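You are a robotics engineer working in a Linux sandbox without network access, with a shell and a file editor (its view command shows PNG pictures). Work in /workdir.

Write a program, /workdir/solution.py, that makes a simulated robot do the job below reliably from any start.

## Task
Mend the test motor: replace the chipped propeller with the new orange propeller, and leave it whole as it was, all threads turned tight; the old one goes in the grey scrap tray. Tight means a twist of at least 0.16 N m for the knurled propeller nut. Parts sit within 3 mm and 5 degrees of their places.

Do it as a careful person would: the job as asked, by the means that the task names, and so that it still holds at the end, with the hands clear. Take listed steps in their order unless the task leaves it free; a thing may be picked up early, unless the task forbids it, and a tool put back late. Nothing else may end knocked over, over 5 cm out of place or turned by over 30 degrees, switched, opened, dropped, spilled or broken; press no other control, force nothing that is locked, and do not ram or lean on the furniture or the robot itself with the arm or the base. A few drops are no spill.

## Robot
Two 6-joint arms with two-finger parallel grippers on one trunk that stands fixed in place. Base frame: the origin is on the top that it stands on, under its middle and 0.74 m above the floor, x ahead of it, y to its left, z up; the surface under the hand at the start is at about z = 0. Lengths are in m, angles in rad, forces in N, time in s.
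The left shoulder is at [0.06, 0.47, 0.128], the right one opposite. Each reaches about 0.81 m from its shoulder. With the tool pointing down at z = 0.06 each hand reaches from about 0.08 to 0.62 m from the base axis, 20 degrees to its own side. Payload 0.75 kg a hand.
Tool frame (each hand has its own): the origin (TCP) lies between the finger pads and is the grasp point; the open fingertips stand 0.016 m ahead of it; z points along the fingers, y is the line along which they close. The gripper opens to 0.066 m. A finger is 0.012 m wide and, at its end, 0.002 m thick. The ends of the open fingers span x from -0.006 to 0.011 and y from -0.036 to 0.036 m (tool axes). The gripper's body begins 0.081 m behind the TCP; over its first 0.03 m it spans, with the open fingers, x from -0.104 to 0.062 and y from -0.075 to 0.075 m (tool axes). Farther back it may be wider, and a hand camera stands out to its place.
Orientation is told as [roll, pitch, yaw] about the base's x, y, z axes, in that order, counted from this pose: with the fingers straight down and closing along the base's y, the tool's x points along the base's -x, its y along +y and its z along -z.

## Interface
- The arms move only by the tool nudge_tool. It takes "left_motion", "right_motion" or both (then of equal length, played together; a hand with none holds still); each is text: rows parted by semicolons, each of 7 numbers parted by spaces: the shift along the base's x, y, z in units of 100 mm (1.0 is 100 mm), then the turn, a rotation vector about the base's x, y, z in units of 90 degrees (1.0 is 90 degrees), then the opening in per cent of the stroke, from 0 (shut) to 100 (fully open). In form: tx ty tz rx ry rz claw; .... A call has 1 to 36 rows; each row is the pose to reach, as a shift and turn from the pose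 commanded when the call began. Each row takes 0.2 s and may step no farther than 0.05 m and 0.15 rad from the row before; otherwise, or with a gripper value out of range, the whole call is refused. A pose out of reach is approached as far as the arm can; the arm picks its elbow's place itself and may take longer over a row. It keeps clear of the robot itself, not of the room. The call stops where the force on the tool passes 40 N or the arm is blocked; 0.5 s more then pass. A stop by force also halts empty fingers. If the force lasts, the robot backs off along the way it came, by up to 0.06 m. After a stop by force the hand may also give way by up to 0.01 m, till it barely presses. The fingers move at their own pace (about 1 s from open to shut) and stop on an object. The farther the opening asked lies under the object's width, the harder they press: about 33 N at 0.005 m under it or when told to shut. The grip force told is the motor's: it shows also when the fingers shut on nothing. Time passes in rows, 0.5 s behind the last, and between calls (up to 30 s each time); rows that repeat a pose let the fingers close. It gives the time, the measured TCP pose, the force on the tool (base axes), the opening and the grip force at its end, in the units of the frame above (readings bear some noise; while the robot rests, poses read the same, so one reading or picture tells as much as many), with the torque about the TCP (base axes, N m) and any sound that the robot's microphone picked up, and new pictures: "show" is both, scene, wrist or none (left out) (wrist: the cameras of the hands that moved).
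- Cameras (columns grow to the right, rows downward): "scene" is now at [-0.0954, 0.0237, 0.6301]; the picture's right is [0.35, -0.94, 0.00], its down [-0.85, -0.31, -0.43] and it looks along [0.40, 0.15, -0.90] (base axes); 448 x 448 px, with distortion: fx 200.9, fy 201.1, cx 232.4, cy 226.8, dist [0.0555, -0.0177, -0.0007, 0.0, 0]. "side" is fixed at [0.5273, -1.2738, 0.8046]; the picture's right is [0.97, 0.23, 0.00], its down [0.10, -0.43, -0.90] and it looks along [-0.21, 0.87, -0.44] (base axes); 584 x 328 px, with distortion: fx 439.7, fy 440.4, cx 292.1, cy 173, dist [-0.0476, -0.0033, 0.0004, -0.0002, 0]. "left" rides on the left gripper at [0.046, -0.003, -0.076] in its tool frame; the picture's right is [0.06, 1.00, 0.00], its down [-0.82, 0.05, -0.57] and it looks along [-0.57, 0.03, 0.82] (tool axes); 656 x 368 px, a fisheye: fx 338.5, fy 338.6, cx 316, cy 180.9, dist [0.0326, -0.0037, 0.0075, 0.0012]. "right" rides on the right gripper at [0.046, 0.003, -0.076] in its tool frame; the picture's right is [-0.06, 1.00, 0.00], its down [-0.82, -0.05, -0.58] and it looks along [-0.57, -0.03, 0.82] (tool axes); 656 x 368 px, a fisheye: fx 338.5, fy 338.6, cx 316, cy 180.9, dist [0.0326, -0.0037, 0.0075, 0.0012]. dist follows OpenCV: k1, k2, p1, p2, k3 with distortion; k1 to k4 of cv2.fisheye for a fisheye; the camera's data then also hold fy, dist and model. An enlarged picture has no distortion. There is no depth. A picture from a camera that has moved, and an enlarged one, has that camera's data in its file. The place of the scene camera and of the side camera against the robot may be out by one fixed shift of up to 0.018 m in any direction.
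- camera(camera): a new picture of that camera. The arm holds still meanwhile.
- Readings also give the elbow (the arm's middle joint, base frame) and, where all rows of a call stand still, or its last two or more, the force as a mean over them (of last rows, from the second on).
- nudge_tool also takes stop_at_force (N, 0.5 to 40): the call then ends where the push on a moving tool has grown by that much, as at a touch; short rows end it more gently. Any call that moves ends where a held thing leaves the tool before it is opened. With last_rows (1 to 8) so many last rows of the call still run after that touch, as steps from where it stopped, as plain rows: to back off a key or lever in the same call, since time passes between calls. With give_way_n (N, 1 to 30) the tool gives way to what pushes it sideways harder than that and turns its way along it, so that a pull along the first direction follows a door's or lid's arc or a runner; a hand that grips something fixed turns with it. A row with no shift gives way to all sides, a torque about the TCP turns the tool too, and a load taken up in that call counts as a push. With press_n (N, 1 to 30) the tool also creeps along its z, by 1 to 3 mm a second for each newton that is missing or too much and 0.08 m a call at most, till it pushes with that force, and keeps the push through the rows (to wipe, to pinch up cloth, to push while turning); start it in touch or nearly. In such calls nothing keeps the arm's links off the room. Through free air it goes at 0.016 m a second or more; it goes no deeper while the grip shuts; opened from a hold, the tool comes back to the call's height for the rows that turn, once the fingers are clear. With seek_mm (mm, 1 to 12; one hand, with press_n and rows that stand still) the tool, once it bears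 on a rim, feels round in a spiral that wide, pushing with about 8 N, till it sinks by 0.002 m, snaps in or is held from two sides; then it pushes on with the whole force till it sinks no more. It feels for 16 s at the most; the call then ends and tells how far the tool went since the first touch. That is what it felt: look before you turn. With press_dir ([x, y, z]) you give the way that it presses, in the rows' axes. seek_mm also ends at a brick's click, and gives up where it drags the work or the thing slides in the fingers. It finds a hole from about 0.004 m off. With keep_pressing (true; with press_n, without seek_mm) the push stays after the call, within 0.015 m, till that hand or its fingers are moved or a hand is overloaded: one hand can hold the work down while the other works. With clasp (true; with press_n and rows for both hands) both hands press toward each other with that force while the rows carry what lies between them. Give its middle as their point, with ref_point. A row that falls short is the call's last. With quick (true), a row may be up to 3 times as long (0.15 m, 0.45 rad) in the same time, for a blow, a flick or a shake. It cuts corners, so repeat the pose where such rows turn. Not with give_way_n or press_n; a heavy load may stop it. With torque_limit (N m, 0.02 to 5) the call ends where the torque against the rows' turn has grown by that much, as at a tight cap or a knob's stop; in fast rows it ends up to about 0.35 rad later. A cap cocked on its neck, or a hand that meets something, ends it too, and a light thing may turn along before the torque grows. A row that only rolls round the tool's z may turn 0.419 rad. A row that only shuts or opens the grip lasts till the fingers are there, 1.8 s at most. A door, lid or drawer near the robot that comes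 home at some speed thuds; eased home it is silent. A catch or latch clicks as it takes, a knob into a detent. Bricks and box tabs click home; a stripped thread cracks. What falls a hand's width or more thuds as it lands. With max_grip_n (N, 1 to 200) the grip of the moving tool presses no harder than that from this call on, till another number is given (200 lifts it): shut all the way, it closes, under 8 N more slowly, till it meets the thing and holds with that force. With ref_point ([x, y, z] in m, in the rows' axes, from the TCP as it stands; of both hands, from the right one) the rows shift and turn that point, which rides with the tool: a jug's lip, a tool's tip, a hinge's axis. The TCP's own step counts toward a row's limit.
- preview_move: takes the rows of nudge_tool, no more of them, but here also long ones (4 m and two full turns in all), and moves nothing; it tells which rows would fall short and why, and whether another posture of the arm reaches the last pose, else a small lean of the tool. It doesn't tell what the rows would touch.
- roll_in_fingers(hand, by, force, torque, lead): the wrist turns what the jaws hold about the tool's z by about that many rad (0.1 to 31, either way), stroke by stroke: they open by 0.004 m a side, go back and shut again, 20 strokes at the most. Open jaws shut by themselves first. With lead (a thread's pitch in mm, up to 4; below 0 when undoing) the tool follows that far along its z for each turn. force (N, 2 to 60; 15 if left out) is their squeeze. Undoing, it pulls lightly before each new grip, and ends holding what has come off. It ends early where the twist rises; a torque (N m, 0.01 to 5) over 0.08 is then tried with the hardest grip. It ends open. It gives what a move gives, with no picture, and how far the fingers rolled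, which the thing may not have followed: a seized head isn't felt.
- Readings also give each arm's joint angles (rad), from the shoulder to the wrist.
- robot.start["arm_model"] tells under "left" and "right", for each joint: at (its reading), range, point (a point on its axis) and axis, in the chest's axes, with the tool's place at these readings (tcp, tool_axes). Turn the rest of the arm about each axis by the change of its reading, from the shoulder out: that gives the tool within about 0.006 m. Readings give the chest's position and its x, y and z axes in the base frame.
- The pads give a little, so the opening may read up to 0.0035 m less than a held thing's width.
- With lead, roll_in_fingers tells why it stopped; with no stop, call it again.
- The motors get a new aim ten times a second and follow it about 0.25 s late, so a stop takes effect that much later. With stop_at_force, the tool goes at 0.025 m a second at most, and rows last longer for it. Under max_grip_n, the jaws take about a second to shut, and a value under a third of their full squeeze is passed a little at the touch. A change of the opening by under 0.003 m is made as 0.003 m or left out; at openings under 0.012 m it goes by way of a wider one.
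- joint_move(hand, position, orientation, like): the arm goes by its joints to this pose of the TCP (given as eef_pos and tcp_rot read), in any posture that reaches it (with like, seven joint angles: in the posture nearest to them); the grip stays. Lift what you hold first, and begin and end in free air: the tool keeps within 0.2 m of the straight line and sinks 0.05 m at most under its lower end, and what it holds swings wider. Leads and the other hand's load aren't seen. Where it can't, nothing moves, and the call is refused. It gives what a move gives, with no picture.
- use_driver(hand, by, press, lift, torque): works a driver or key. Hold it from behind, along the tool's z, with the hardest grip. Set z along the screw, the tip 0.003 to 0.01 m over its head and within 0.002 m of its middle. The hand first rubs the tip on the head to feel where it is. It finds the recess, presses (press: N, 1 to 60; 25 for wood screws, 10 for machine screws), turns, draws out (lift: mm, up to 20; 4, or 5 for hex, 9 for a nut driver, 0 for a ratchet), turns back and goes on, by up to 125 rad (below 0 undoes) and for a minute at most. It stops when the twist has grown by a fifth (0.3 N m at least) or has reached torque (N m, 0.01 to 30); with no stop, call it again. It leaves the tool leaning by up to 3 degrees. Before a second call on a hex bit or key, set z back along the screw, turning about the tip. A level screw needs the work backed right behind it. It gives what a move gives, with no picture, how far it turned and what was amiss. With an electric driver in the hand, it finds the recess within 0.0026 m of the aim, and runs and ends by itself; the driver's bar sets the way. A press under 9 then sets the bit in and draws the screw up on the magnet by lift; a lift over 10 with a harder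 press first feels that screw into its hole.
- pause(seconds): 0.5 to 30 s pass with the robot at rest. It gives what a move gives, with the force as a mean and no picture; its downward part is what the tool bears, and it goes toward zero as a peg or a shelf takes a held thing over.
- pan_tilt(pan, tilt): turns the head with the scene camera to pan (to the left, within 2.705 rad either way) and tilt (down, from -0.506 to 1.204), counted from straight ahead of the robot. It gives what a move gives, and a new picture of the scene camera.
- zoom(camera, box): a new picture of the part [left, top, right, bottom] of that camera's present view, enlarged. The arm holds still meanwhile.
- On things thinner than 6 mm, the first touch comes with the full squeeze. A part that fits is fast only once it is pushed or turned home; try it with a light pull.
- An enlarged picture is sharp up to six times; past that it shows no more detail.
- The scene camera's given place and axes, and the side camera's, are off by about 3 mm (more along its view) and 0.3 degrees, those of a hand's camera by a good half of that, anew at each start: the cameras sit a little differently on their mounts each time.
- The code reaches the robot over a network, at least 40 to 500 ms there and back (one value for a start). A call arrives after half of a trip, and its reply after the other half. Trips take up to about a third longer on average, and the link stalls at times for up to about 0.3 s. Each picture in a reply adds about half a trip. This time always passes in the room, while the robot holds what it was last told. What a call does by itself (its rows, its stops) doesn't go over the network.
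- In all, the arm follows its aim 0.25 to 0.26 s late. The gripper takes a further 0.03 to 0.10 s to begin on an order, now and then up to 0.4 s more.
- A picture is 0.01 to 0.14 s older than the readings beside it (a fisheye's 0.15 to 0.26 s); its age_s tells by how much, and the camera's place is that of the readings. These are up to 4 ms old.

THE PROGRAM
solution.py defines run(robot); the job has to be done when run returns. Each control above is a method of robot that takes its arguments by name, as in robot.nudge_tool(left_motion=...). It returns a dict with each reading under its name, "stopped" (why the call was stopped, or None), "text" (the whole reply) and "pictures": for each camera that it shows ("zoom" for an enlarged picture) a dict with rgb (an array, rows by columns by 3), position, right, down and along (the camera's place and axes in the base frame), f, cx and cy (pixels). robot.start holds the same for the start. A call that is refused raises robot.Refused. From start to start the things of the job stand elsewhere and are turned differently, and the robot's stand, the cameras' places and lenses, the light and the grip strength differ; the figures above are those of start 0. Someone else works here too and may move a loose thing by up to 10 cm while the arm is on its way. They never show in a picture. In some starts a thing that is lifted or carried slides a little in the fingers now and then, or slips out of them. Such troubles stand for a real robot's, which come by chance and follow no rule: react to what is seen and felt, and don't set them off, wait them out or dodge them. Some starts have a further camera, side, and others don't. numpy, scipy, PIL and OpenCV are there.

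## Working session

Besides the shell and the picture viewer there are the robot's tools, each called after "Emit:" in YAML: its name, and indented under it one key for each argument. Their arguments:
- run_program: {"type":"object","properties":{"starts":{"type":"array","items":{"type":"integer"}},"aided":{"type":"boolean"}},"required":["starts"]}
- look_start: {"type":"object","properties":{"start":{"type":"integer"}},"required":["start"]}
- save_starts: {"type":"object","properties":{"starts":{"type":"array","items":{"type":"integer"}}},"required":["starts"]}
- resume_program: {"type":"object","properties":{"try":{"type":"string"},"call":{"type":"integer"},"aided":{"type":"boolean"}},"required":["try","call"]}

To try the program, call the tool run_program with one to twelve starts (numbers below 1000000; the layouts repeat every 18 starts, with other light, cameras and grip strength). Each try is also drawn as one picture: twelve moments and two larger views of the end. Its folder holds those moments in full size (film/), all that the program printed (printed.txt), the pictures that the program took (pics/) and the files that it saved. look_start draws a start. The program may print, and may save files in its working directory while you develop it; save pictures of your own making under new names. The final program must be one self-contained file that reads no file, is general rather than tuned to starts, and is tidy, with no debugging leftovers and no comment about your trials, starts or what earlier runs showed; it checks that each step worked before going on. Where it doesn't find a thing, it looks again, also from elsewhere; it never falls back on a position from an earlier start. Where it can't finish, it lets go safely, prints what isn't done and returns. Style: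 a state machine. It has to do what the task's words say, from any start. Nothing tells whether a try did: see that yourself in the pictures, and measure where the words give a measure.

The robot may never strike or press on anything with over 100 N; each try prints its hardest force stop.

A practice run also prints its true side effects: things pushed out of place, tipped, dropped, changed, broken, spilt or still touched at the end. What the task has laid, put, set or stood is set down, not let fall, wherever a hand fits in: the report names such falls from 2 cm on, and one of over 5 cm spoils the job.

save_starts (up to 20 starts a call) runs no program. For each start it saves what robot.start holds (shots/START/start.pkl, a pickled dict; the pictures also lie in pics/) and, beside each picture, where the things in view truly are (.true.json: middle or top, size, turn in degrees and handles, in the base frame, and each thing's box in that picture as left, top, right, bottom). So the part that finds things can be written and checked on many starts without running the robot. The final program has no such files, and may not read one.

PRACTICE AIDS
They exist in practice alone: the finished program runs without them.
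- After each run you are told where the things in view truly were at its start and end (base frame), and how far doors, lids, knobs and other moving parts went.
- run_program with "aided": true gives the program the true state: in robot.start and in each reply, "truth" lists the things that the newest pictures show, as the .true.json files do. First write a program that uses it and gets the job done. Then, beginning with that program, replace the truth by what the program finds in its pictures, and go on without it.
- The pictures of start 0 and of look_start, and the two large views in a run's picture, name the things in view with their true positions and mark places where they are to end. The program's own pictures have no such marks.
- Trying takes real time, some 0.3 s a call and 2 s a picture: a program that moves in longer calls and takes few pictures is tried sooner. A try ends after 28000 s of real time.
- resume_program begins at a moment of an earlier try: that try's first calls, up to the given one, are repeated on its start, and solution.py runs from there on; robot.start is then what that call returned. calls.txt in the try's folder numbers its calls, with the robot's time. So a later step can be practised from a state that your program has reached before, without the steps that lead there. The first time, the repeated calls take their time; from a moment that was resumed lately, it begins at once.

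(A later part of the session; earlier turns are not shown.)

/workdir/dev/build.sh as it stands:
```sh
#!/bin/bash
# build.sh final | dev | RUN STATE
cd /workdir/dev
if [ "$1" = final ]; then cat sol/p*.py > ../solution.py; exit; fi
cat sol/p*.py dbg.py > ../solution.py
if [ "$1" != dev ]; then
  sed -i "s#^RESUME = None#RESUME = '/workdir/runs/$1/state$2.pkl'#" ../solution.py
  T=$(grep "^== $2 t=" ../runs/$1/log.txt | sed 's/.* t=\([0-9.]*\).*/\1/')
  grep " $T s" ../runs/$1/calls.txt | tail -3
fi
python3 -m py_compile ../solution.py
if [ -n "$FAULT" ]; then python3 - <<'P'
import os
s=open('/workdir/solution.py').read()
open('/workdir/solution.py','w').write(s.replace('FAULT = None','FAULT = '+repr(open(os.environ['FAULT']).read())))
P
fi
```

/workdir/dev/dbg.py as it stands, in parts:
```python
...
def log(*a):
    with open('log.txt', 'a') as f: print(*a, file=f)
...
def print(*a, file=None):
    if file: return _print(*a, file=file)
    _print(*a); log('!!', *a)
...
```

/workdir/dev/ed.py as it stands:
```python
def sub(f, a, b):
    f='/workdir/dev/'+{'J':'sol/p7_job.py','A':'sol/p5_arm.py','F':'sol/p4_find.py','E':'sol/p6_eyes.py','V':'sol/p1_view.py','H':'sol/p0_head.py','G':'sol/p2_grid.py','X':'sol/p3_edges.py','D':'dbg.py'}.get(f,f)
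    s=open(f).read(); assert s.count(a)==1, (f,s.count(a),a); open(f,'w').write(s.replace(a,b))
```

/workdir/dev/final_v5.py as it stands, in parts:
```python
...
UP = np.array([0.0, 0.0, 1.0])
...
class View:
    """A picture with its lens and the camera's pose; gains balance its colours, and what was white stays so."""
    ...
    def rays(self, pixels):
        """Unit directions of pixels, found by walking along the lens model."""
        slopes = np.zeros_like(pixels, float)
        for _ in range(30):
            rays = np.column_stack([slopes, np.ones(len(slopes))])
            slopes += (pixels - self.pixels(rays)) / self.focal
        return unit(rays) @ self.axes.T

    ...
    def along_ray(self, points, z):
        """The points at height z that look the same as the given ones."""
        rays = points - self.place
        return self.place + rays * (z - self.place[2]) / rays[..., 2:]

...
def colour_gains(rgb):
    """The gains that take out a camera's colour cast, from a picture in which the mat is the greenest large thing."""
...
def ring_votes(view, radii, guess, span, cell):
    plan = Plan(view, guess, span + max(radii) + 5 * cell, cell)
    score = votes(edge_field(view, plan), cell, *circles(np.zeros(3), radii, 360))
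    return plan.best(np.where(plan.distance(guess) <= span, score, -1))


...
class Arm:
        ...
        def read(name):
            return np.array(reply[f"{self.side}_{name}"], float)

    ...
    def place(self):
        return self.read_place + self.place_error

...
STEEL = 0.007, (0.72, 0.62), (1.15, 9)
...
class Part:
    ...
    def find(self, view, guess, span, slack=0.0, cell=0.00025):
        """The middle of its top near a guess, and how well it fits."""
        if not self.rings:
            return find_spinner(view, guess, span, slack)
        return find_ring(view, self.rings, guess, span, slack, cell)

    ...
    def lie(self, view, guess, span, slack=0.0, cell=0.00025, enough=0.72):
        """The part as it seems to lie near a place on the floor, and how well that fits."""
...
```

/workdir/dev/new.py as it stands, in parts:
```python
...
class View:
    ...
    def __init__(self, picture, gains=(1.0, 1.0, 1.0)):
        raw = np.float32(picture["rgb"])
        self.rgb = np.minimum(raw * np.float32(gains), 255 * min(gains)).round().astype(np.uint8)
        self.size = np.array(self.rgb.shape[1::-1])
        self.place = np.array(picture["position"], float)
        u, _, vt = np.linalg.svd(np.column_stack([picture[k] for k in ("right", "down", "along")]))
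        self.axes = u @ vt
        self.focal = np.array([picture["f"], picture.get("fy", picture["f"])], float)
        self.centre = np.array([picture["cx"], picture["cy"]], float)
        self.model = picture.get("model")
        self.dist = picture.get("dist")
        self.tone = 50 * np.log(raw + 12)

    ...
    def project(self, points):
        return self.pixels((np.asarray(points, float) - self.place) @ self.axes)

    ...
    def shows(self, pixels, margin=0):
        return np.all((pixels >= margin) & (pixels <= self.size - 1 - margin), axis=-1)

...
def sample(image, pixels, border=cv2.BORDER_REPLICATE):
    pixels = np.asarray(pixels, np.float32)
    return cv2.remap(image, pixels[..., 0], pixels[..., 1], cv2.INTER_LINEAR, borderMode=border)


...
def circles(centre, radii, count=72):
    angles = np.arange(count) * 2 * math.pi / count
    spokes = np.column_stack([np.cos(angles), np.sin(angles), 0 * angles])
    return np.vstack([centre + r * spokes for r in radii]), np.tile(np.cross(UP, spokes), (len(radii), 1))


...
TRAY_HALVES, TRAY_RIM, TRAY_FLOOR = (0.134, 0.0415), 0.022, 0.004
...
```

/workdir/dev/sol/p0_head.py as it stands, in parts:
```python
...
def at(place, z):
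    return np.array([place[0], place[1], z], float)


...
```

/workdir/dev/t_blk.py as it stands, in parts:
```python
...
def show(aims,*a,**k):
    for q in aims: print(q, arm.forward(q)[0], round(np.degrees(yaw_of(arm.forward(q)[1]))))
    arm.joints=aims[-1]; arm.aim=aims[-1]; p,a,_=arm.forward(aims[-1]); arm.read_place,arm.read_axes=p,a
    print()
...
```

View /tmp/mont.png

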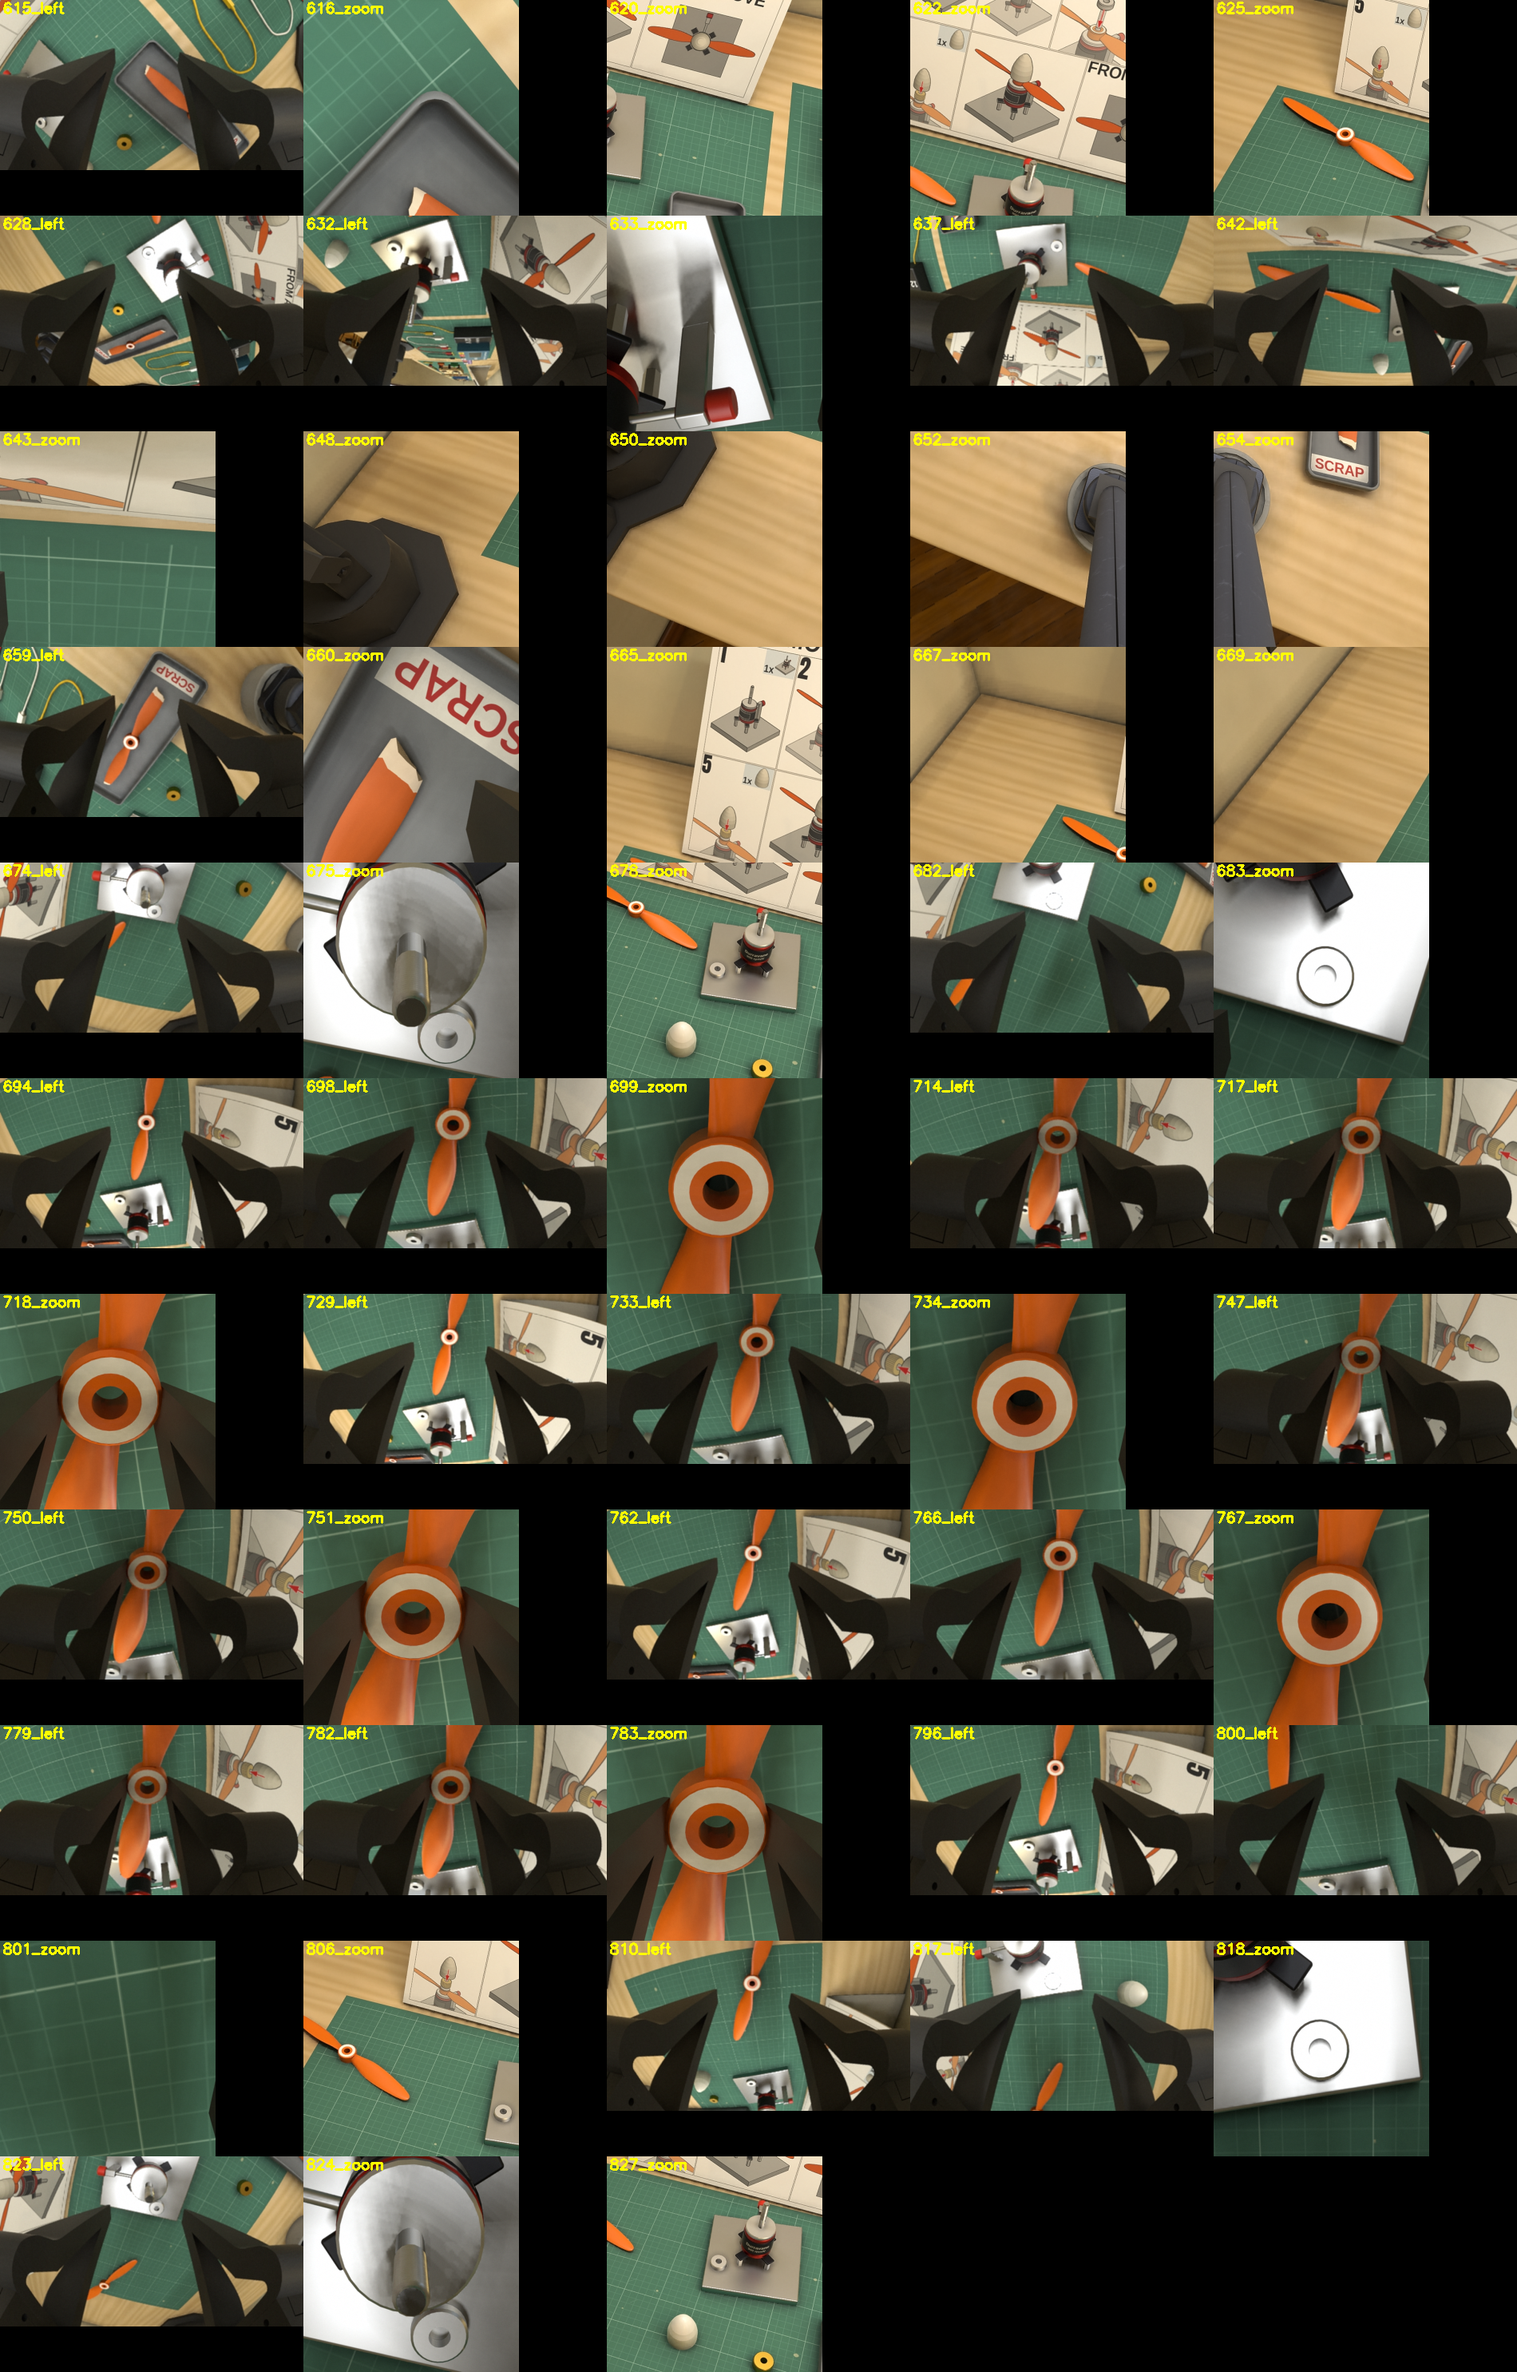

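```bash
cd /workdir/dev; cat > t_glare.py <<'P'
import sys,json,glob,os,cv2,numpy as np
src=''.join(open(f).read() for f in sorted(glob.glob('sol/p*.py')))
import types
M=types.ModuleType('m'); sys.modules['m']=M; exec(src,M.__dict__); globals().update(M.__dict__)
def load(d,n):
    f=f'/workdir/runs/{d}/pics/{n}'
    p=json.load(open(f+'.json')); p['rgb']=cv2.imread(f+'.png')[...,::-1]; return p
w=Part("washer", 0.008, 0.023, 0.089, (0.0043, 0.0105), STEEL, 20)
d='085_start2003'
g=colour_gains(load(d,'012_left')['rgb']); print('gains',g)
for n,px in (('483_zoom',(0.52,0.53)),('498_zoom',(0.52,0.53)),('683_zoom',(0.52,0.53)),('818_zoom',(0.5,0.5)),('438_zoom',(0.65,0.6))):
    v=View(load(d,n),g)
    r=v.rays(np.array([v.size*px]))[0]; guess=v.place+r*(0.02-v.place[2])/r[2]
    for dz in (-0.01,-0.005,0,0.005,0.01):
        gs=v.along_ray(guess,0.02+dz)-0.008*UP
        seen,s=w.lie(v,gs,0.025)
        top,s0=w.find(v,gs+0.008*UP,0.025)
        print(n,dz,np.round(seen.place*1000,1),round(seen.tilt,2),round(s,2),round(s0,2),[round(ring_votes(v,[r],top,0.0003,0.00025)[1],2) for r in w.rings], v.rgb.max((0,1)))
P
python3 t_glare.py; sed -n 925,1066p final_v5.py; sed -n 1092,1125p final_v5.py; sed -n 313,340p final_v5.py; sed -n 581,616p final_v5.py
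```

```text
gains [0.99503816 1.         1.02191424]
483_zoom -0.01 [352.   85.9   2. ] 0.0 0.51 0.51 [0.44, 0.67] [254 254 254]
483_zoom -0.005 [351.8  86.5   7. ] 0.0 0.65 0.65 [0.45, 0.93] [254 254 254]
483_zoom 0 [351.8  87.   12. ] 0.0 0.7 0.7 [0.47, 0.99] [254 254 254]
483_zoom 0.005 [351.8  87.8  17. ] 0.0 0.71 0.71 [0.47, 0.99] [254 254 254]
483_zoom 0.01 [351.9  88.3  22. ] 0.0 0.71 0.71 [0.49, 0.94] [254 254 254]
498_zoom -0.01 [351.9  85.8   2. ] 0.0 0.48 0.48 [0.4, 0.57] [254 254 254]
498_zoom -0.005 [351.9  86.4   7. ] 0.0 0.6 0.6 [0.41, 0.89] [254 254 254]
498_zoom 0 [351.7  88.4  12. ] 0.32 0.78 0.67 [0.42, 0.98] [254 254 254]
498_zoom 0.005 [351.9  87.8  17. ] 0.0 0.7 0.7 [0.42, 0.99] [254 254 254]
498_zoom 0.01 [351.9  88.5  22. ] 0.0 0.69 0.69 [0.44, 0.93] [254 254 254]
683_zoom -0.01 [351.4  85.    2. ] 0.0 0.48 0.48 [0.41, 0.54] [254 254 254]
683_zoom -0.005 [351.9  86.1   7. ] 0.0 0.6 0.6 [0.39, 0.9] [254 254 254]
683_zoom 0 [352.   86.6  12. ] 0.0 0.67 0.67 [0.42, 0.98] [254 254 254]
683_zoom 0.005 [352.   88.7  17. ] 0.33 0.79 0.7 [0.43, 0.99] [254 254 254]
683_zoom 0.01 [352.   88.3  22. ] 0.0 0.69 0.69 [0.45, 0.94] [254 254 254]
818_zoom -0.01 [353.3  84.4   2. ] 0.0 0.47 0.47 [0.44, 0.5] [254 254 254]
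818_zoom -0.005 [353.9  85.5   7. ] 0.0 0.59 0.59 [0.41, 0.84] [254 254 254]
818_zoom 0 [353.8  86.3  12. ] 0.0 0.68 0.68 [0.42, 0.97] [254 254 254]
818_zoom 0.005 [353.8  88.4  17. ] 0.35 0.79 0.7 [0.44, 0.99] [254 254 254]
818_zoom 0.01 [353.8  87.8  22. ] 0.0 0.7 0.7 [0.46, 0.96] [254 254 254]
438_zoom -0.01 [345.1  89.7   2. ] 0.0 0.69 0.69 [0.59, 0.8] [254 254 254]
438_zoom -0.005 [346.5  87.9   7. ] 0.0 0.77 0.77 [0.65, 0.88] [254 254 254]
438_zoom 0 [347.9  86.   12. ] 0.0 0.77 0.77 [0.7, 0.86] [254 254 254]
438_zoom 0.005 [349.2  84.3  17. ] 0.0 0.74 0.74 [0.71, 0.83] [254 254 254]
438_zoom 0.01 [350.3  82.1  22. ] 0.0 0.7 0.7 [0.71, 0.72] [254 254 254]
class Eyes:
    """The hand's camera and the scene camera, with their pictures put into the grid's frame."""

    def __init__(self, robot, arm):
        self.robot, self.arm = robot, arm
        self.lens = View(robot.start["pictures"][arm.side])
        self.told_mount = arm.axes.T @ (self.lens.place - arm.place)
        self.mount, self.mount_axes, self.mount_fit = self.told_mount, arm.axes.T @ self.lens.axes, 0.0
        self.head, self.head_shift, self.head_turn = None, np.zeros(3), np.eye(3)
        self.mat = np.array([[-1.0, -1.0], [1.0, 1.0]])
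        self.fixed, self.gains = False, {}
        self.measure_mount(self.lens, arm.place, arm.axes)

    def balanced(self, camera, picture):
        """A picture without its camera's colour cast, which is learnt from the first one."""
        if camera not in self.gains:
            self.gains[camera] = colour_gains(picture["rgb"])
        return View(picture, self.gains[camera])

    def on_mat(self, x, y):
        return (x > self.mat[0, 0]) & (x < self.mat[1, 0]) & (y > self.mat[0, 1]) & (y < self.mat[1, 1])

    def measure_mount(self, view, place, axes):
        """Learn where the camera sits on the hand from where it shows the open fingers."""
        if self.arm.width > FULL_GAP - 0.0005:
            for guess in 0.003 * np.vstack([np.zeros(3), np.eye(3), -np.eye(3)]):
                offset, share = finger_offset(view, place + axes @ guess, axes)
                if share > self.mount_fit:
                    self.mount, self.mount_fit = self.told_mount - guess - offset, share

    def hand_view(self, picture):
        """A picture of the hand's camera, posed by the arm's known error; and the tool's pose as read."""
        view, arm = self.balanced(self.arm.side, picture), self.arm
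        axes = arm.read_axes if "dist" not in picture else view.axes @ self.mount_axes.T
        place = view.place - axes @ self.told_mount
        if "dist" in picture and self.mount_fit < 0.9:
            self.measure_mount(view, place, axes)
        view.place = place + arm.place_error + arm.axes_error @ axes @ self.mount
        view.axes = arm.axes_error @ view.axes
        return view, place, axes

    def look(self):
        """A picture from the hand; where it shows the grid, the arm learns its true pose from it."""
        side = self.arm.side
        self.arm.come_to_rest()
        view, place, axes = self.hand_view(self.robot.camera(camera=side)["pictures"][side])
        self.fixed = register(view, self.on_mat)
        if self.fixed:
            true_axes = view.axes @ self.mount_axes.T
            self.arm.axes_error = true_axes @ axes.T
            self.arm.place_error = view.place - true_axes @ self.mount - place
        return view

    def zoom(self, camera, wide, point, half):
        middle = wide.project(point)
        half = half * wide.focal[0] / np.linalg.norm(point - wide.place)
        half = np.clip(half, wide.size[0] / 12, wide.size[1] / 2 - 1)
        middle = np.clip(middle, half, wide.size - half)
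        box = [int(x) for x in (*middle - half, *middle + half)]
        return self.robot.zoom(camera=camera, box=box)["pictures"]["zoom"]

    def close_up(self, point, half=0.024):
        """An enlarged picture from the hand."""
        self.arm.come_to_rest()
        self.lens.place, self.lens.axes = self.arm.place + self.arm.axes @ self.mount, self.arm.axes @ self.mount_axes
        return self.hand_view(self.zoom(self.arm.side, self.lens, point, half))[0]

    def head_view(self, picture):
        view = self.balanced("scene", picture)
        view.place, view.axes = view.place + self.head_shift, self.head_turn @ view.axes
        return view

    def turn_head(self, pan, tilt):
        self.head_shift, self.head_turn = np.zeros(3), np.eye(3)
        self.head = View(self.robot.pan_tilt(pan=pan, tilt=tilt)["pictures"]["scene"])

    def overview(self, point=BENCH, half=BENCH_HALF):
        """An enlarged picture from the head."""
        return self.head_view(self.zoom("scene", self.head, point, half))

    def correct_head(self, view, shift, turn):
        """Shift and turn a picture from the head, and all that follow."""
        self.head_shift, self.head_turn = self.head_shift + shift, turn @ self.head_turn
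        for each in (view, self.head):
            each.place, each.axes = each.place + shift, turn @ each.axes

    def register_head(self, view):
        place, axes = view.place, view.axes
        found = register(view, self.on_mat)
        shift, turn = view.place - place, view.axes @ axes.T
        view.place, view.axes = place, axes
        self.correct_head(view, shift, turn)
        return found

    def find_mat(self, view, near):
        """Note the bounds of the mat round a place; gives a plan with the room that is free on it."""
        plan = Plan(view, BENCH, 0.42, 0.003)
        green = (plan.draw(is_green(view.rgb).astype(np.float32)) > 0.5) & plan.seen
        green = cv2.morphologyEx(green.astype(np.uint8), cv2.MORPH_OPEN, np.ones((3, 3), np.uint8))
        labels = cv2.connectedComponents(green, connectivity=4)[1]
        counts = np.bincount(labels[(plan.distance(near) < 0.2) & (green > 0)], minlength=2)
        if counts.max() < 500:
            raise Trouble("the mat does not show")
        mat = labels == counts.argmax()
        self.mat = np.array([[f(plan.x[mat]), f(plan.y[mat])] for f in (np.min, np.max)]) + [[-0.006], [0.006]]
        free = (green & self.on_mat(plan.x, plan.y)).astype(np.uint8)
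        free = cv2.morphologyEx(free, cv2.MORPH_CLOSE, np.ones((3, 3), np.uint8))
        plan.room = cv2.distanceTransform(free, cv2.DIST_L2, 5) * plan.cell
        return plan


# ---------------------------------------------------------------- the job

REST = np.array([0.26, 0.42, 0.30])
OTHER_REST = np.array([0.28, -0.42, 0.28])
PINCH = np.array([0.003, 0.0, 0.0174])   # the fingertips' middle, in the tool's axes
TRAVEL_HEIGHT, HOVER_HEIGHT = 0.185, 0.15
SHORT = 0.03                             # from this far short of a part, the fingers do not hide it
STROKE_END = 2.85
TURNING_HEIGHT = 0.115                   # of the TCP while it turns the seated nut, the fingertips clear of the blades
TURNING_STRETCH = 0.594                  # a longer reach for it, so that the hand leans less
NUT_RUN = 0.008                          # how far the nut rises till it is off the thread
THREAD_PITCH = 0.00125
TIGHT, TIGHT_AIM = 0.17, 0.19            # N m
BLADES_TRUE = math.radians(3)
MOST_SKEW = 0.45                         # of the fingers against square to the blades
FULL_GRIP = 200
LEANS = (0.0, -0.2, 0.2, -0.4, 0.4, -0.6, 0.6)
TIP_BACK, TIP_FORTH = -0.66, 0.87        # how far the hand can pitch with its fingertips on the table
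WALL_BEYOND_MAT = 0.205                  # the room's side wall stands no nearer to the mat's left edge
PATIENCE = 10                            # how often one step is begun at the most

ORANGE = 0.005, (0, 0), (0.85, 9)        # the radius at which a tint is read, its least and its most
BRASS = 0.007, (0.55, 0), (9, 0.62)
STEEL = 0.007, (0.72, 0.62), (1.15, 9)
PLATE_BOX = PLATE_HALF, PLATE_HALF, 0, PLATE_TOP
MOTOR_BOXES = [(0.021, 0.021, 0, 0.078), (0.014, 0.014, 0, SHAFT_TIP)]
FEET_BOX, LOCK_BOX = (0.033, 0.006, 0, 0.029), (0.023, 0.007, 0, 0.064)
BLADES_BOX, UNDER_BLADES = (0.116, 0.013, 0.076, 0.09), (0.095, 0.038, -1, 1)
TRUNK_BOX = 0.07, 0.07, 0, 0.7


class Part:
    name: str
    height: float
    width: float
    seat: float              # height of its underside on the motor
    rings: tuple             # radii of the edges on its top
    tint: tuple
    squeeze: float           # the grip's force while it is carried
    place: np.ndarray = None  # on the floor under its middle, while it lies about
    yaw: float = 0.0
    tilt: float = 0.0        # of its axis toward its yaw, where it leans or stands on its rim
    balked: tuple = ()       # yaws from which it could not be seen or reached
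    upside_down: bool = False

    @property
    def has_blades(self):
        return "propeller" in self.name

    @property
    def is_ring(self):
        return bool(self.rings) and not self.has_blades

    @property
    def shape(self):
        return self.rings[0], self.width / 2 - 0.0003, self.height

    @property
    def tallness(self):
        return 2 * middle_height(self.shape, self.tilt) if self.tilt else self.height

    @property
    def grip_widths(self):
        """Between which openings the fingers hold it."""
        return (self.height - 0.004, self.width + 0.004) if self.tilt else (self.width - 0.004, self.width + 0.002)
def peak_offset(before, peak, after):
    return 0.5 * (before - after) / np.minimum(before - 2 * peak + after, -1e-12)


def fit_edges(view, model, prior, reaches, rising=False):
    """Fit the unknowns of model, which gives pixels and normals, to the picture's edges.

    Gives the unknowns and the share of the outline that lies on an edge.
    """
    image, x, share = cv2.GaussianBlur(view.tone, (0, 0), 0.8), np.zeros(len(prior)), 0.0
    for reach in reaches:
        pixels, normals = model(x)
        steps = np.arange(-reach - 1, reach + 1.01, 0.5)
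        across = sample(image, pixels[:, None] + steps[None, :, None] * normals[:, None])
        steps, rise = steps[2:-2], across[:, 4:] - across[:, :-4]
        rise = rise.mean(2) if rising else np.linalg.norm(rise, axis=2)
        k = np.clip((rise * np.exp(-0.5 * (steps / reach / 1.2) ** 2)).argmax(1), 1, len(steps) - 2)
        before, peak, after = (rise[np.arange(len(k)), k + j] for j in (-1, 0, 1))
        good = (peak > 4) & (peak >= before) & (peak >= after) & view.shows(pixels, reach)
        if good.sum() < 8:
            return x, 0.0
        edge = pixels + (steps[k] + 0.5 * peak_offset(before, peak, after))[:, None] * normals
        x, left = robust_fit(lambda x: ((model(x)[0] - edge) * normals).sum(1)[good], max(0.7, reach / 4), prior, x)
        share = float(np.sum(np.abs(left) < max(1.2, reach / 3)) / len(good))
    return x, share


def polyline(corners, counts):
def find_tipped(view, shape, guess, span, slack, cell):
    """A ring that leans or stands on its rim near a place on the floor: its place, yaw and tilt, and its fit."""
    plan = Plan(view, guess + shape[1] * UP, span + 0.025, cell)
    field = edge_field(view, plan)

    def best(near, span, yaw, tilt):
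        points, tangents, weights = tipped_edges(view, shape, near, yaw, tilt)
        points, ahead = (view.along_ray(points + step * tangents, plan.z) for step in (0, 1e-4))
        weights = weights * np.linalg.norm(ahead - points, axis=1)
        score = votes(field, cell, points - near, unit(ahead - points) * np.sqrt(weights / weights.mean())[:, None])
        place, score = plan.best(np.where(plan.distance(near) <= span, score, -1))
        return at(place, near[2]), yaw, tilt, score

    poses = [(yaw, tilt) for tilt in (0.55, 1.05) for yaw in np.arange(16) * math.pi / 8]
    poses += [(yaw, math.pi / 2) for yaw in np.arange(12) * math.pi / 12]
    place, yaw, tilt, _ = max((best(guess, span, *pose) for pose in poses), key=lambda entry: entry[3])
    reach = max(2, round(0.001 * view.focal[0] / np.linalg.norm(place - view.place)))

    def model(x):
        return view.outline(*tipped_edges(view, shape, place + x[:3], yaw + x[3], tilt + x[4])[:2])

    x, _ = fit_edges(view, model, [0.003, 0.003, max(slack, 1e-5), 0.2, 0.1], (reach + 1, reach))
    return best(place + x[:3], cell, yaw + x[3], tilt + x[4])


def countersink(view, middle, bore):
    """How clearly a second edge shows round a bore."""
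    radii = bore + np.arange(-14, 86) * 0.00005
    spokes = circles(np.zeros(3), [1.0])[0][:, None] * radii[:, None]
    tones = sample(cv2.GaussianBlur(view.tone, (0, 0), 0.8), view.project(middle + spokes))
    edges = np.linalg.norm(tones[:, 4:] - tones[:, :-4], axis=2)
    near, face = edges[:, :44], edges[:, 54:]
    second = np.where(np.abs(np.arange(44) - near.argmax(1)[:, None]) > 8, near, 0)
    return float(np.median(second.max(1) - face.max(1)))
```

```bash
cd /workdir/dev; cp -r sol sol_bak10; cat ed.py; python3 - <<'P'
import glob,cv2,numpy as np,os
# level of burnt-out areas in different starts
for d in sorted(glob.glob('/workdir/runs/08[45]_*'))+sorted(glob.glob('/workdir/runs/080_start919')):
    best=None
    for f in sorted(glob.glob(d+'/pics/*_zoom.png'),key=lambda f:int(os.path.basename(f).split('_')[0]))[1:14]:
        im=cv2.GaussianBlur(np.float32(cv2.imread(f)[...,::-1]),(0,0),1.0).reshape(-1,3)
        k=np.argsort(im.min(1))[-2000:]
        m=im[k].mean(0)
        if best is None or m.min()>best.min(): best=m
    print(d[-9:],None if best is None else best.round(0))
P
```

```text
def sub(f, a, b):
    f='/workdir/dev/'+{'J':'sol/p7_job.py','A':'sol/p5_arm.py','F':'sol/p4_find.py','E':'sol/p6_eyes.py','V':'sol/p1_view.py','H':'sol/p0_head.py','G':'sol/p2_grid.py','X':'sol/p3_edges.py','D':'dbg.py'}.get(f,f)
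    s=open(f).read(); assert s.count(a)==1, (f,s.count(a),a); open(f,'w').write(s.replace(a,b))
start1008 [255. 255. 255.]
start1009 [255. 255. 255.]
start1010 [255. 255. 255.]
start1011 [255. 255. 255.]
start1012 [255. 255. 255.]
start1013 [255. 255. 255.]
start1014 [255. 255. 255.]
start1015 [207. 202. 196.]
start1016 [255. 255. 255.]
start1017 [255. 255. 255.]
start1018 [255. 255. 255.]
start1019 [255. 255. 255.]
start1020 [224. 227. 231.]
start1021 [255. 255. 255.]
start1022 [255. 255. 255.]
start1023 [255. 255. 255.]
start1024 [255. 255. 255.]
start1025 [255. 255. 255.]
start2000 [235. 233. 230.]
start2003 [255. 255. 255.]
start2006 [255. 255. 255.]
start2009 [252. 254. 254.]
start2012 [255. 255. 255.]
start2015 [255. 253. 251.]
_start919 [191. 184. 182.]
```

```bash
cd /workdir/dev; python3 - <<'P'
from ed import sub
sub('V', """        self.tone = 50 * np.log(raw + 12)
""", """        self.tone = 50 * np.log(raw + 12)
        self.glare = cv2.erode(np.float32(raw.min(2) > 245), np.ones((3, 3), np.uint8))
""")
sub('F', """def ring_on_shaft(""", """def glare_share(view, radii, middle):
    \"\"\"The share of a ring's edges that lies where the picture is burnt out, and so cannot show.\"\"\"
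    return float(sample(view.glare, view.project(circles(middle, radii)[0])[None]).mean()) if radii else 0.0


def ring_on_shaft(""")
sub('J', """        seen = replace(self, place=top - self.height * UP, tilt=0.0)
""", """        score /= max(1 - glare_share(view, self.rings, top), 0.6)
        seen = replace(self, place=top - self.height * UP, tilt=0.0)
""")
P
python3 t_glare.py | grep " 0 \["
cat > t_glare2.py <<'P'
exec(open('t_glare.py').read().split("d='085")[0])
from multiprocessing import Pool
def job(f):
    d,n=f.split('/')[3],os.path.basename(f)[:-4]
    p=load(d,n)
    if (p['rgb'].min(2)>245).mean()<0.01: return []
    v=View(p); out=[]
    hand=p['position'][2]<0.4
    if not hand: return []
    r=v.rays(np.array([v.size*0.5]))[0]; mid=v.place+r*(0.012-v.place[2])/r[2]
    cell,span,steps=(0.00025,0.025,[(0,0)]) if 'zoom' in n else (0.0007,0.04,[(i,j) for i in(-2,-1,0,1,2) for j in(-2,-1,0,1,2)])
    for st in steps:
        g=mid+at(0.055*np.array(st),0)
        if not v.shows(v.project(g)): continue
        try: top,s=w.find(v,g+0.008*UP,span,0,cell)
        except Exception as e: continue
        gl=glare_share(v,w.rings,top); s2=s/max(1-gl,0.6)
        if gl>0.03 and s2>0.55: out.append((d,n,round(s,2),round(gl,2),round(s2,2),v.project(top).round().tolist()))
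    return out
fs=[f for d in ('085_start2003','084_start1011','084_start1017') for f in glob.glob(f'/workdir/runs/{d}/pics/*.png') if 'zoom' in f or 'left' in f]
with Pool(8) as P: res=[x for r in P.map(job,fs) for x in r]
seen=set()
for r in sorted(res,key=lambda r:-r[4]):
    if (r[0],r[1],r[2]) in seen: continue
    seen.add((r[0],r[1],r[2])); print(*r)
P
nproc; time python3 t_glare2.py | head -70
```

```text
483_zoom 0 [351.8  87.   12. ] 0.0 1.04 0.7 [0.47, 0.99] [254 254 254]
498_zoom 0 [351.9  86.8  12. ] 0.0 1.12 0.67 [0.42, 0.98] [254 254 254]
683_zoom 0 [352.   86.6  12. ] 0.0 1.12 0.67 [0.42, 0.98] [254 254 254]
818_zoom 0 [353.8  86.3  12. ] 0.0 1.13 0.68 [0.42, 0.97] [254 254 254]
438_zoom 0 [347.9  86.   12. ] 0.0 0.77 0.77 [0.7, 0.86] [254 254 254]
2Traceback (most recent call last):
  File "/workdir/dev/t_glare2.py", line 21, in <module>
    with Pool(8) as P: res=[x for r in P.map(job,fs) for x in r]
                                       ~~~~~^^^^^^^^
    return self._map_async(func, iterable, mapstar, chunksize).get()
           ~~~~~~~~~~~~~~~~~~~~~~~~~~~~~~~~~~~~~~~~~~~~~~~~~~~~~~~^^
    raise self._value
    put(task)
    ~~~^^^^^^
    self._send_bytes(_ForkingPickler.dumps(obj))
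                     ~~~~~~~~~~~~~~~~~~~~~^^^^^
    cls(buf, protocol).dump(obj)
    ~~~~~~~~~~~~~~~~~~~~~~~^^^^^
_pickle.PicklingError: Can't pickle <function job at 0x7f00aa5d1580>: attribute lookup job on m failed

real	0m0.409s
user	0m0.489s
sys	0m0.099s
```

```bash
cd /workdir/dev; sed -i 's/np.float32(raw.min(2) > 245), np.ones((3, 3), np.uint8))/np.float32(raw.min(2) > 245), np.ones((7, 7), np.uint8))/' sol/p1_view.py; python3 t_glare.py | grep " 0 \["; sed -i 's/^with Pool(8) as P: res=.*/res=[x for r in map(job,fs) for x in r]/' t_glare2.py; time python3 t_glare2.py | head -50
```

```text
483_zoom 0 [351.8  87.   12. ] 0.0 0.84 0.7 [0.47, 0.99] [254 254 254]
498_zoom 0 [351.9  86.8  12. ] 0.0 0.91 0.67 [0.42, 0.98] [254 254 254]
683_zoom 0 [352.   86.6  12. ] 0.0 0.89 0.67 [0.42, 0.98] [254 254 254]
818_zoom 0 [353.8  86.3  12. ] 0.0 0.84 0.68 [0.42, 0.97] [254 254 254]
438_zoom 0 [347.9  86.   12. ] 0.0 0.77 0.77 [0.7, 0.86] [254 254 254]
085_start2003 919_zoom 0.66 0.29 0.93 [340.0, 345.0]
085_start2003 1113_zoom 0.66 0.27 0.91 [339.0, 347.0]
085_start2003 498_zoom 0.67 0.26 0.91 [341.0, 345.0]
085_start2003 683_zoom 0.68 0.25 0.9 [342.0, 343.0]
085_start2003 833_zoom 0.67 0.25 0.89 [339.0, 346.0]
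085_start2003 1230_zoom 0.7 0.18 0.86 [333.0, 338.0]
085_start2003 1012_zoom 0.7 0.17 0.85 [338.0, 345.0]
085_start2003 1208_zoom 0.7 0.16 0.84 [334.0, 335.0]
085_start2003 818_zoom 0.68 0.19 0.84 [323.0, 330.0]
085_start2003 602_zoom 0.66 0.2 0.83 [341.0, 346.0]
085_start2003 483_zoom 0.7 0.16 0.83 [341.0, 345.0]
085_start2003 1203_zoom 0.73 0.07 0.79 [336.0, 346.0]
085_start2003 1225_zoom 0.73 0.07 0.78 [337.0, 347.0]
085_start2003 951_left 0.65 0.07 0.7 [320.0, 85.0]
085_start2003 980_left 0.67 0.04 0.69 [252.0, 69.0]
085_start2003 980_left 0.66 0.04 0.68 [252.0, 68.0]
085_start2003 628_left 0.62 0.05 0.65 [320.0, 81.0]
085_start2003 951_left 0.56 0.07 0.61 [320.0, 85.0]
085_start2003 881_left 0.53 0.06 0.57 [309.0, 71.0]
085_start2003 1170_left 0.46 0.18 0.56 [193.0, 13.0]
real	1m1.564s
user	1m0.929s
sys	0m0.488s
```

```bash
cd /workdir/dev; cat > f_2003.py <<'P'
job.tray = (at([0.194, -0.119], TRAY_RIM), math.radians(6))
job.old.place, job.old.yaw = at([0.204, -0.12], TRAY_FLOOR), math.radians(6)
job.nut.place, job.spinner.place = at([0.232, 0.0], 0), at([0.239, 0.108], 0)
job.on_motor, job.scrapped, job.nut_state, job.snapped = [job.new], True, "free", False
job.new.yaw = math.radians(-82)
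job.lost, job.dropped, job.washer.place = job.washer, True, at([0.36, 0.12], 0)
P
FAULT=f_2003.py ./build.sh dev; sed -n 373,384p ../runs/085_start2003/calls.txt
```

```text
373 459.3 s nudge_tool
374 464.1 s nudge_tool
375 465.2 s pause
376 466.0 s joint_move
377 467.6 s nudge_tool
378 469.0 s nudge_tool
379 471.4 s nudge_tool
380 472.6 s nudge_tool
381 473.8 s pause
382 473.9 s camera
383 474.4 s zoom
384 475.7 s nudge_tool
```

Emit:
resume_program:
  try: "085_start2003"
  call: 382
  aided: true

```text
start 2003: the program ran to its end; ended at 1298 s after 704 calls; force stops 0; side effects: none; picture: runs/086_start2003/film.png
truly, at the start (base frame, m): motor test stand middle [0.388, 0.048, 0.061], turned -82.0 degrees; orange propeller middle [0.255, 0.214, 0.006], turned 178.0 degrees; white spinner cone middle [0.388, 0.048, 0.115], turned -82.0 degrees; chipped propeller middle [0.386, 0.058, 0.083], turned -82.0 degrees; scrap top [0.194, -0.119, 0.004], turned -84.0 degrees; grey scrap tray middle [0.194, -0.119, 0.011], turned -84.0 degrees; yellow supply lead middle [0.266, -0.251, 0.003]; leaflet middle [0.597, 0.072, 0.133], turned -92.0 degrees; yellow plug middle [0.305, -0.29, 0.006], turned -90.0 degrees; white plug middle [0.324, -0.343, 0.006], turned -90.0 degrees; white lead middle [0.229, -0.395, 0.002]
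truly, at the end (base frame, m): motor test stand middle [0.386, 0.049, 0.061], turned -82.0 degrees; orange propeller middle [0.386, 0.05, 0.083], turned -82.0 degrees; white spinner cone middle [0.386, 0.049, 0.115], turned -93.0 degrees; chipped propeller middle [0.204, -0.12, 0.01], turned -173.0 degrees; scrap top [0.193, -0.116, 0.004], turned -84.0 degrees; white plug middle [0.324, -0.447, 0.006], turned -90.0 degrees; white lead middle [0.229, -0.395, 0.002]; red plug middle [0.328, -0.493, 0.006], turned -90.0 degrees; white plug middle [0.324, -0.343, 0.006], turned -90.0 degrees; yellow plug middle [0.305, -0.29, 0.006], turned -90.0 degrees; yellow supply lead middle [0.266, -0.251, 0.003]; purple hard-case pack middle [0.422, -0.625, 0.028], turned -90.0 degrees; grey scrap tray middle [0.193, -0.116, 0.011], turned -84.0 degrees
The new propeller is not straight, so it has to come off again.
PICK_UP (washer): it is not where it was
The motor is mended.
```

```bash
cd /workdir; grep -E "^==|!!|sink|STOP|find washer|lie " runs/086_start2003/log.txt | cut -c1-210 | head -70
```

```text
== 1 t=473.9 SURVEY  
== 2 t=490.2 SEARCH washer [motorsta [386.  49.  61.] -82 0] [orangpro [386.  50.  83.] -83 0] [thickwas [356.  93.  16.] -150 0] [knurlnut [232.   0.   7.] -53 0] [whitecon [239. 108.  24.] -121 0] [chipppro [
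    find washer [402.9  42.7  98.7] d [-0.4 -1.8  1.7] 0.63
== 3 t=503.4 TAKE_OFF new propeller [motorsta [386.  49.  61.] -82 0] [orangpro [386.  50.  83.] -83 0] [thickwas [356.  93.  16.] -150 0] [knurlnut [232.   0.   7.] -53 0] [whitecon [239. 108.  24.] -121 0] [c
== 4 t=533.4 SET_ASIDE new propeller [motorsta [386.  49.  61.] -82 0] [orangpro [385.  49. 133.] -78 0] [thickwas [356.  93.  16.] -150 0] [knurlnut [232.   0.   7.] -53 0] [whitecon [239. 108.  24.] -121 0] [
== 5 t=558.9 PICK_UP washer [motorsta [386.  49.  61.] -82 0] [orangpro [347. 205.   6.] 26 0] [thickwas [356.  93.  16.] -150 0] [knurlnut [232.   0.   7.] -53 0] [whitecon [239. 108.  24.] -121 0] [chipppro [
    find washer [375.8  94.9  20. ] d [-6.4  6.1 -0. ] 0.16
    lie washer [382.6 102.3  12. ] 98 90 0.38
    find washer [372.1  88.2  20. ] d [-10.   -0.6   0. ] 0.7
    find washer [372.3  88.1  20. ] d [ 0.2 -0.1  0. ] 0.86
    sink 13.0
== 6 t=587.9 TURN_OVER washer [motorsta [386.  49.  61.] -82 0] [orangpro [347. 205.   6.] 26 0] [thickwas [344. 131. 175.] -148 1] [knurlnut [232.   0.   7.] -53 0] [whitecon [239. 108.  24.] -121 0] [chipppro
    find washer [295.9 260.2  32.2] d [-1.   0.7 -0.1] 0.98
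    find washer [297.9 259.2   8. ] d [-0.6  0.6 -0. ] 0.99
    sink 2.3
== 7 t=706.7 PICK_UP new propeller [motorsta [386.  49.  61.] -82 0] [orangpro [347. 205.   6.] 26 0] [thickwas [275. 272.   4.] 27 180] [knurlnut [232.   0.   7.] -53 0] [whitecon [239. 108.  24.] -121 0] [chi
== 8 t=728.7 PUT_ON new propeller [motorsta [386.  49.  61.] -82 0] [orangpro [348. 207. 170.] 28 1] [thickwas [275. 272.   4.] 27 180] [knurlnut [232.   0.   7.] -53 0] [whitecon [239. 108.  24.] -121 0] [chip
!! The new propeller is not straight, so it has to come off again.
== 9 t=765.0 TAKE_OFF new propeller [motorsta [386.  49.  61.] -82 0] [orangpro [387.  49.  83.] -85 0] [thickwas [275. 272.   4.] 27 180] [knurlnut [232.   0.   7.] -53 0] [whitecon [239. 108.  24.] -121 0] [c
== 10 t=786.0 PUT_ON new propeller [motorsta [386.  49.  61.] -82 0] [orangpro [386.  49. 135.] -84 0] [thickwas [275. 272.   4.] 27 180] [knurlnut [232.   0.   7.] -53 0] [whitecon [239. 108.  24.] -121 0] [ch
== 11 t=815.9 PICK_UP washer [motorsta [386.  49.  61.] -82 0] [orangpro [386.  50.  83.] -82 0] [thickwas [275. 272.   4.] 27 180] [knurlnut [232.   0.   7.] -53 0] [whitecon [239. 108.  24.] -121 0] [chipppro
    find washer [292.3 267.2   8. ] d [-5.7  7.2  0. ] 0.98
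    find washer [295.9 267.9   8. ] d [3.6 0.7 0. ] 0.13
    lie washer [297.1 269.   -0. ] 0 92 0.41
!! PICK_UP (washer): it is not where it was
== 12 t=838.8 SEARCH washer [motorsta [386.  49.  61.] -82 0] [orangpro [386.  50.  83.] -82 0] [thickwas [193. 234.   4.] 55 180] [knurlnut [232.   0.   7.] -53 0] [whitecon [239. 108.  24.] -121 0] [chipppro 
    find washer [403.1  42.8  98.8] d [ 0.5 -2.   1.8] 0.66
    find washer [209.7 229.    8. ] d [-1.2  0.7  0. ] 0.98
== 13 t=867.9 PICK_UP washer [motorsta [386.  49.  61.] -82 0] [orangpro [386.  50.  83.] -82 0] [thickwas [193. 234.   4.] 55 180] [knurlnut [232.   0.   7.] -53 0] [whitecon [239. 108.  24.] -121 0] [chipppro
    find washer [209.6 228.9   8. ] d [-0.  -0.1  0. ] 0.98
    find washer [210.3 229.3   8. ] d [ 0.6  0.5 -0. ] 0.89
    sink 12.4
== 14 t=886.2 TURN_OVER washer [motorsta [386.  49.  61.] -82 0] [orangpro [386.  50.  83.] -82 0] [thickwas [211. 223. 171.] 56 179] [knurlnut [232.   0.   7.] -53 0] [whitecon [239. 108.  24.] -121 0] [chippp
    find washer [294.  260.4  37.4] d [-1.3 -0.   4.7] 0.83
    find washer [299.5 259.7   8. ] d [ 1.3 -0.2 -0. ] 0.99
    sink 50.3
== 15 t=988.2 PICK_UP washer [motorsta [386.  49.  61.] -82 0] [orangpro [386.  50.  83.] -82 0] [thickwas [276. 271.   4.] 0 0] [knurlnut [232.   0.   7.] -53 0] [whitecon [239. 108.  24.] -121 0] [chipppro [ 
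    find washer [292.5 266.1   8. ] d [-5.5  6.1 -0. ] 0.97
    find washer [293.3 266.    8. ] d [ 0.9 -0.1 -0. ] 0.99
    sink 3.9
== 16 t=1013.0 PUT_ON washer [motorsta [386.  49.  61.] -82 0] [orangpro [386.  50.  83.] -82 0] [thickwas [274. 275. 169.] 1 0] [knurlnut [232.   0.   7.] -53 0] [whitecon [239. 108.  24.] -121 0] [chipppro [ 
    find washer [354.9  54.8 173.8] d [-0.9  0.1  0.4] 0.82
    find washer [402.6  45.8 137.3] d [ 0.5  0.2 -0.5] 0.73
    find washer [402.4  45.4  96.5] d [-0.4  0.6 -0.5] 0.42
== 17 t=1043.1 PICK_UP nut [motorsta [386.  49.  61.] -82 0] [orangpro [386.  50.  83.] -82 0] [thickwas [386.  50.  93.] -150 0] [knurlnut [232.   0.   7.] -53 0] [whitecon [239. 108.  24.] -121 0] [chipppro [
    sink -0.1
== 18 t=1065.4 PUT_ON nut [motorsta [386.  49.  61.] -82 0] [orangpro [386.  50.  83.] -82 0] [thickwas [386.  50.  93.] -150 0] [knurlnut [231.   0. 169.] -51 0] [whitecon [239. 108.  24.] -121 0] [chipppro [ 
    find washer [403.3  41.8 100.6] d [ 0.5 -3.1  3.6] 0.24
== 19 t=1091.6 SCREW_ON nut [motorsta [386.  49.  61.] -82 0] [orangpro [386.  50.  83.] -82 0] [thickwas [386.  50.  93.] -150 0] [knurlnut [386.  49. 112.] -23 0] [whitecon [239. 108.  24.] -121 0] [chipppro 
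      STOP 1196.8 nudge_tool stopped in row 25 (left hand): the torque grew by the amount asked; the commanded pose is now the measured one
== 20 t=1216.3 PICK_UP spinner [motorsta [386.  49.  61.] -82 0] [orangpro [386.  50.  83.] -82 0] [thickwas [386.  50.  93.] -151 0] [knurlnut [386.  49. 104.] -73 0] [whitecon [239. 108.  24.] -121 0] [chippp
== 21 t=1241.7 PUT_ON spinner [motorsta [386.  49.  61.] -82 0] [orangpro [386.  50.  83.] -82 0] [thickwas [386.  50.  93.] -151 0] [knurlnut [386.  49. 104.] -73 0] [whitecon [238. 111. 191.] -121 1] [chipppr
== 22 t=1264.1 SNAP_ON spinner [motorsta [386.  49.  61.] -82 0] [orangpro [386.  50.  83.] -82 0] [thickwas [386.  50.  93.] -151 0] [knurlnut [386.  49. 104.] -73 0] [whitecon [386.  50. 116.] -95 0] [chipppr
      STOP 1287.3 nudge_tool stopped in row 4 (left hand): the held thing left the tool; the commanded pose is now the measured one
== 23 t=1290.7 INSPECT  [motorsta [386.  49.  61.] -82 0] [orangpro [386.  50.  83.] -82 0] [thickwas [386.  50.  93.] -151 0] [knurlnut [386.  49. 104.] -73 0] [whitecon [386.  49. 115.] -93 0] [chipppro [ 204
== 24 t=1298.2 DONE  [motorsta [386.  49.  61.] -82 0] [orangpro [386.  50.  83.] -82 0] [thickwas [386.  50.  93.] -151 0] [knurlnut [386.  49. 104.] -73 0] [whitecon [386.  49. 115.] -93 0] [chipppro [ 204. -
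!! The motor is mended.
```

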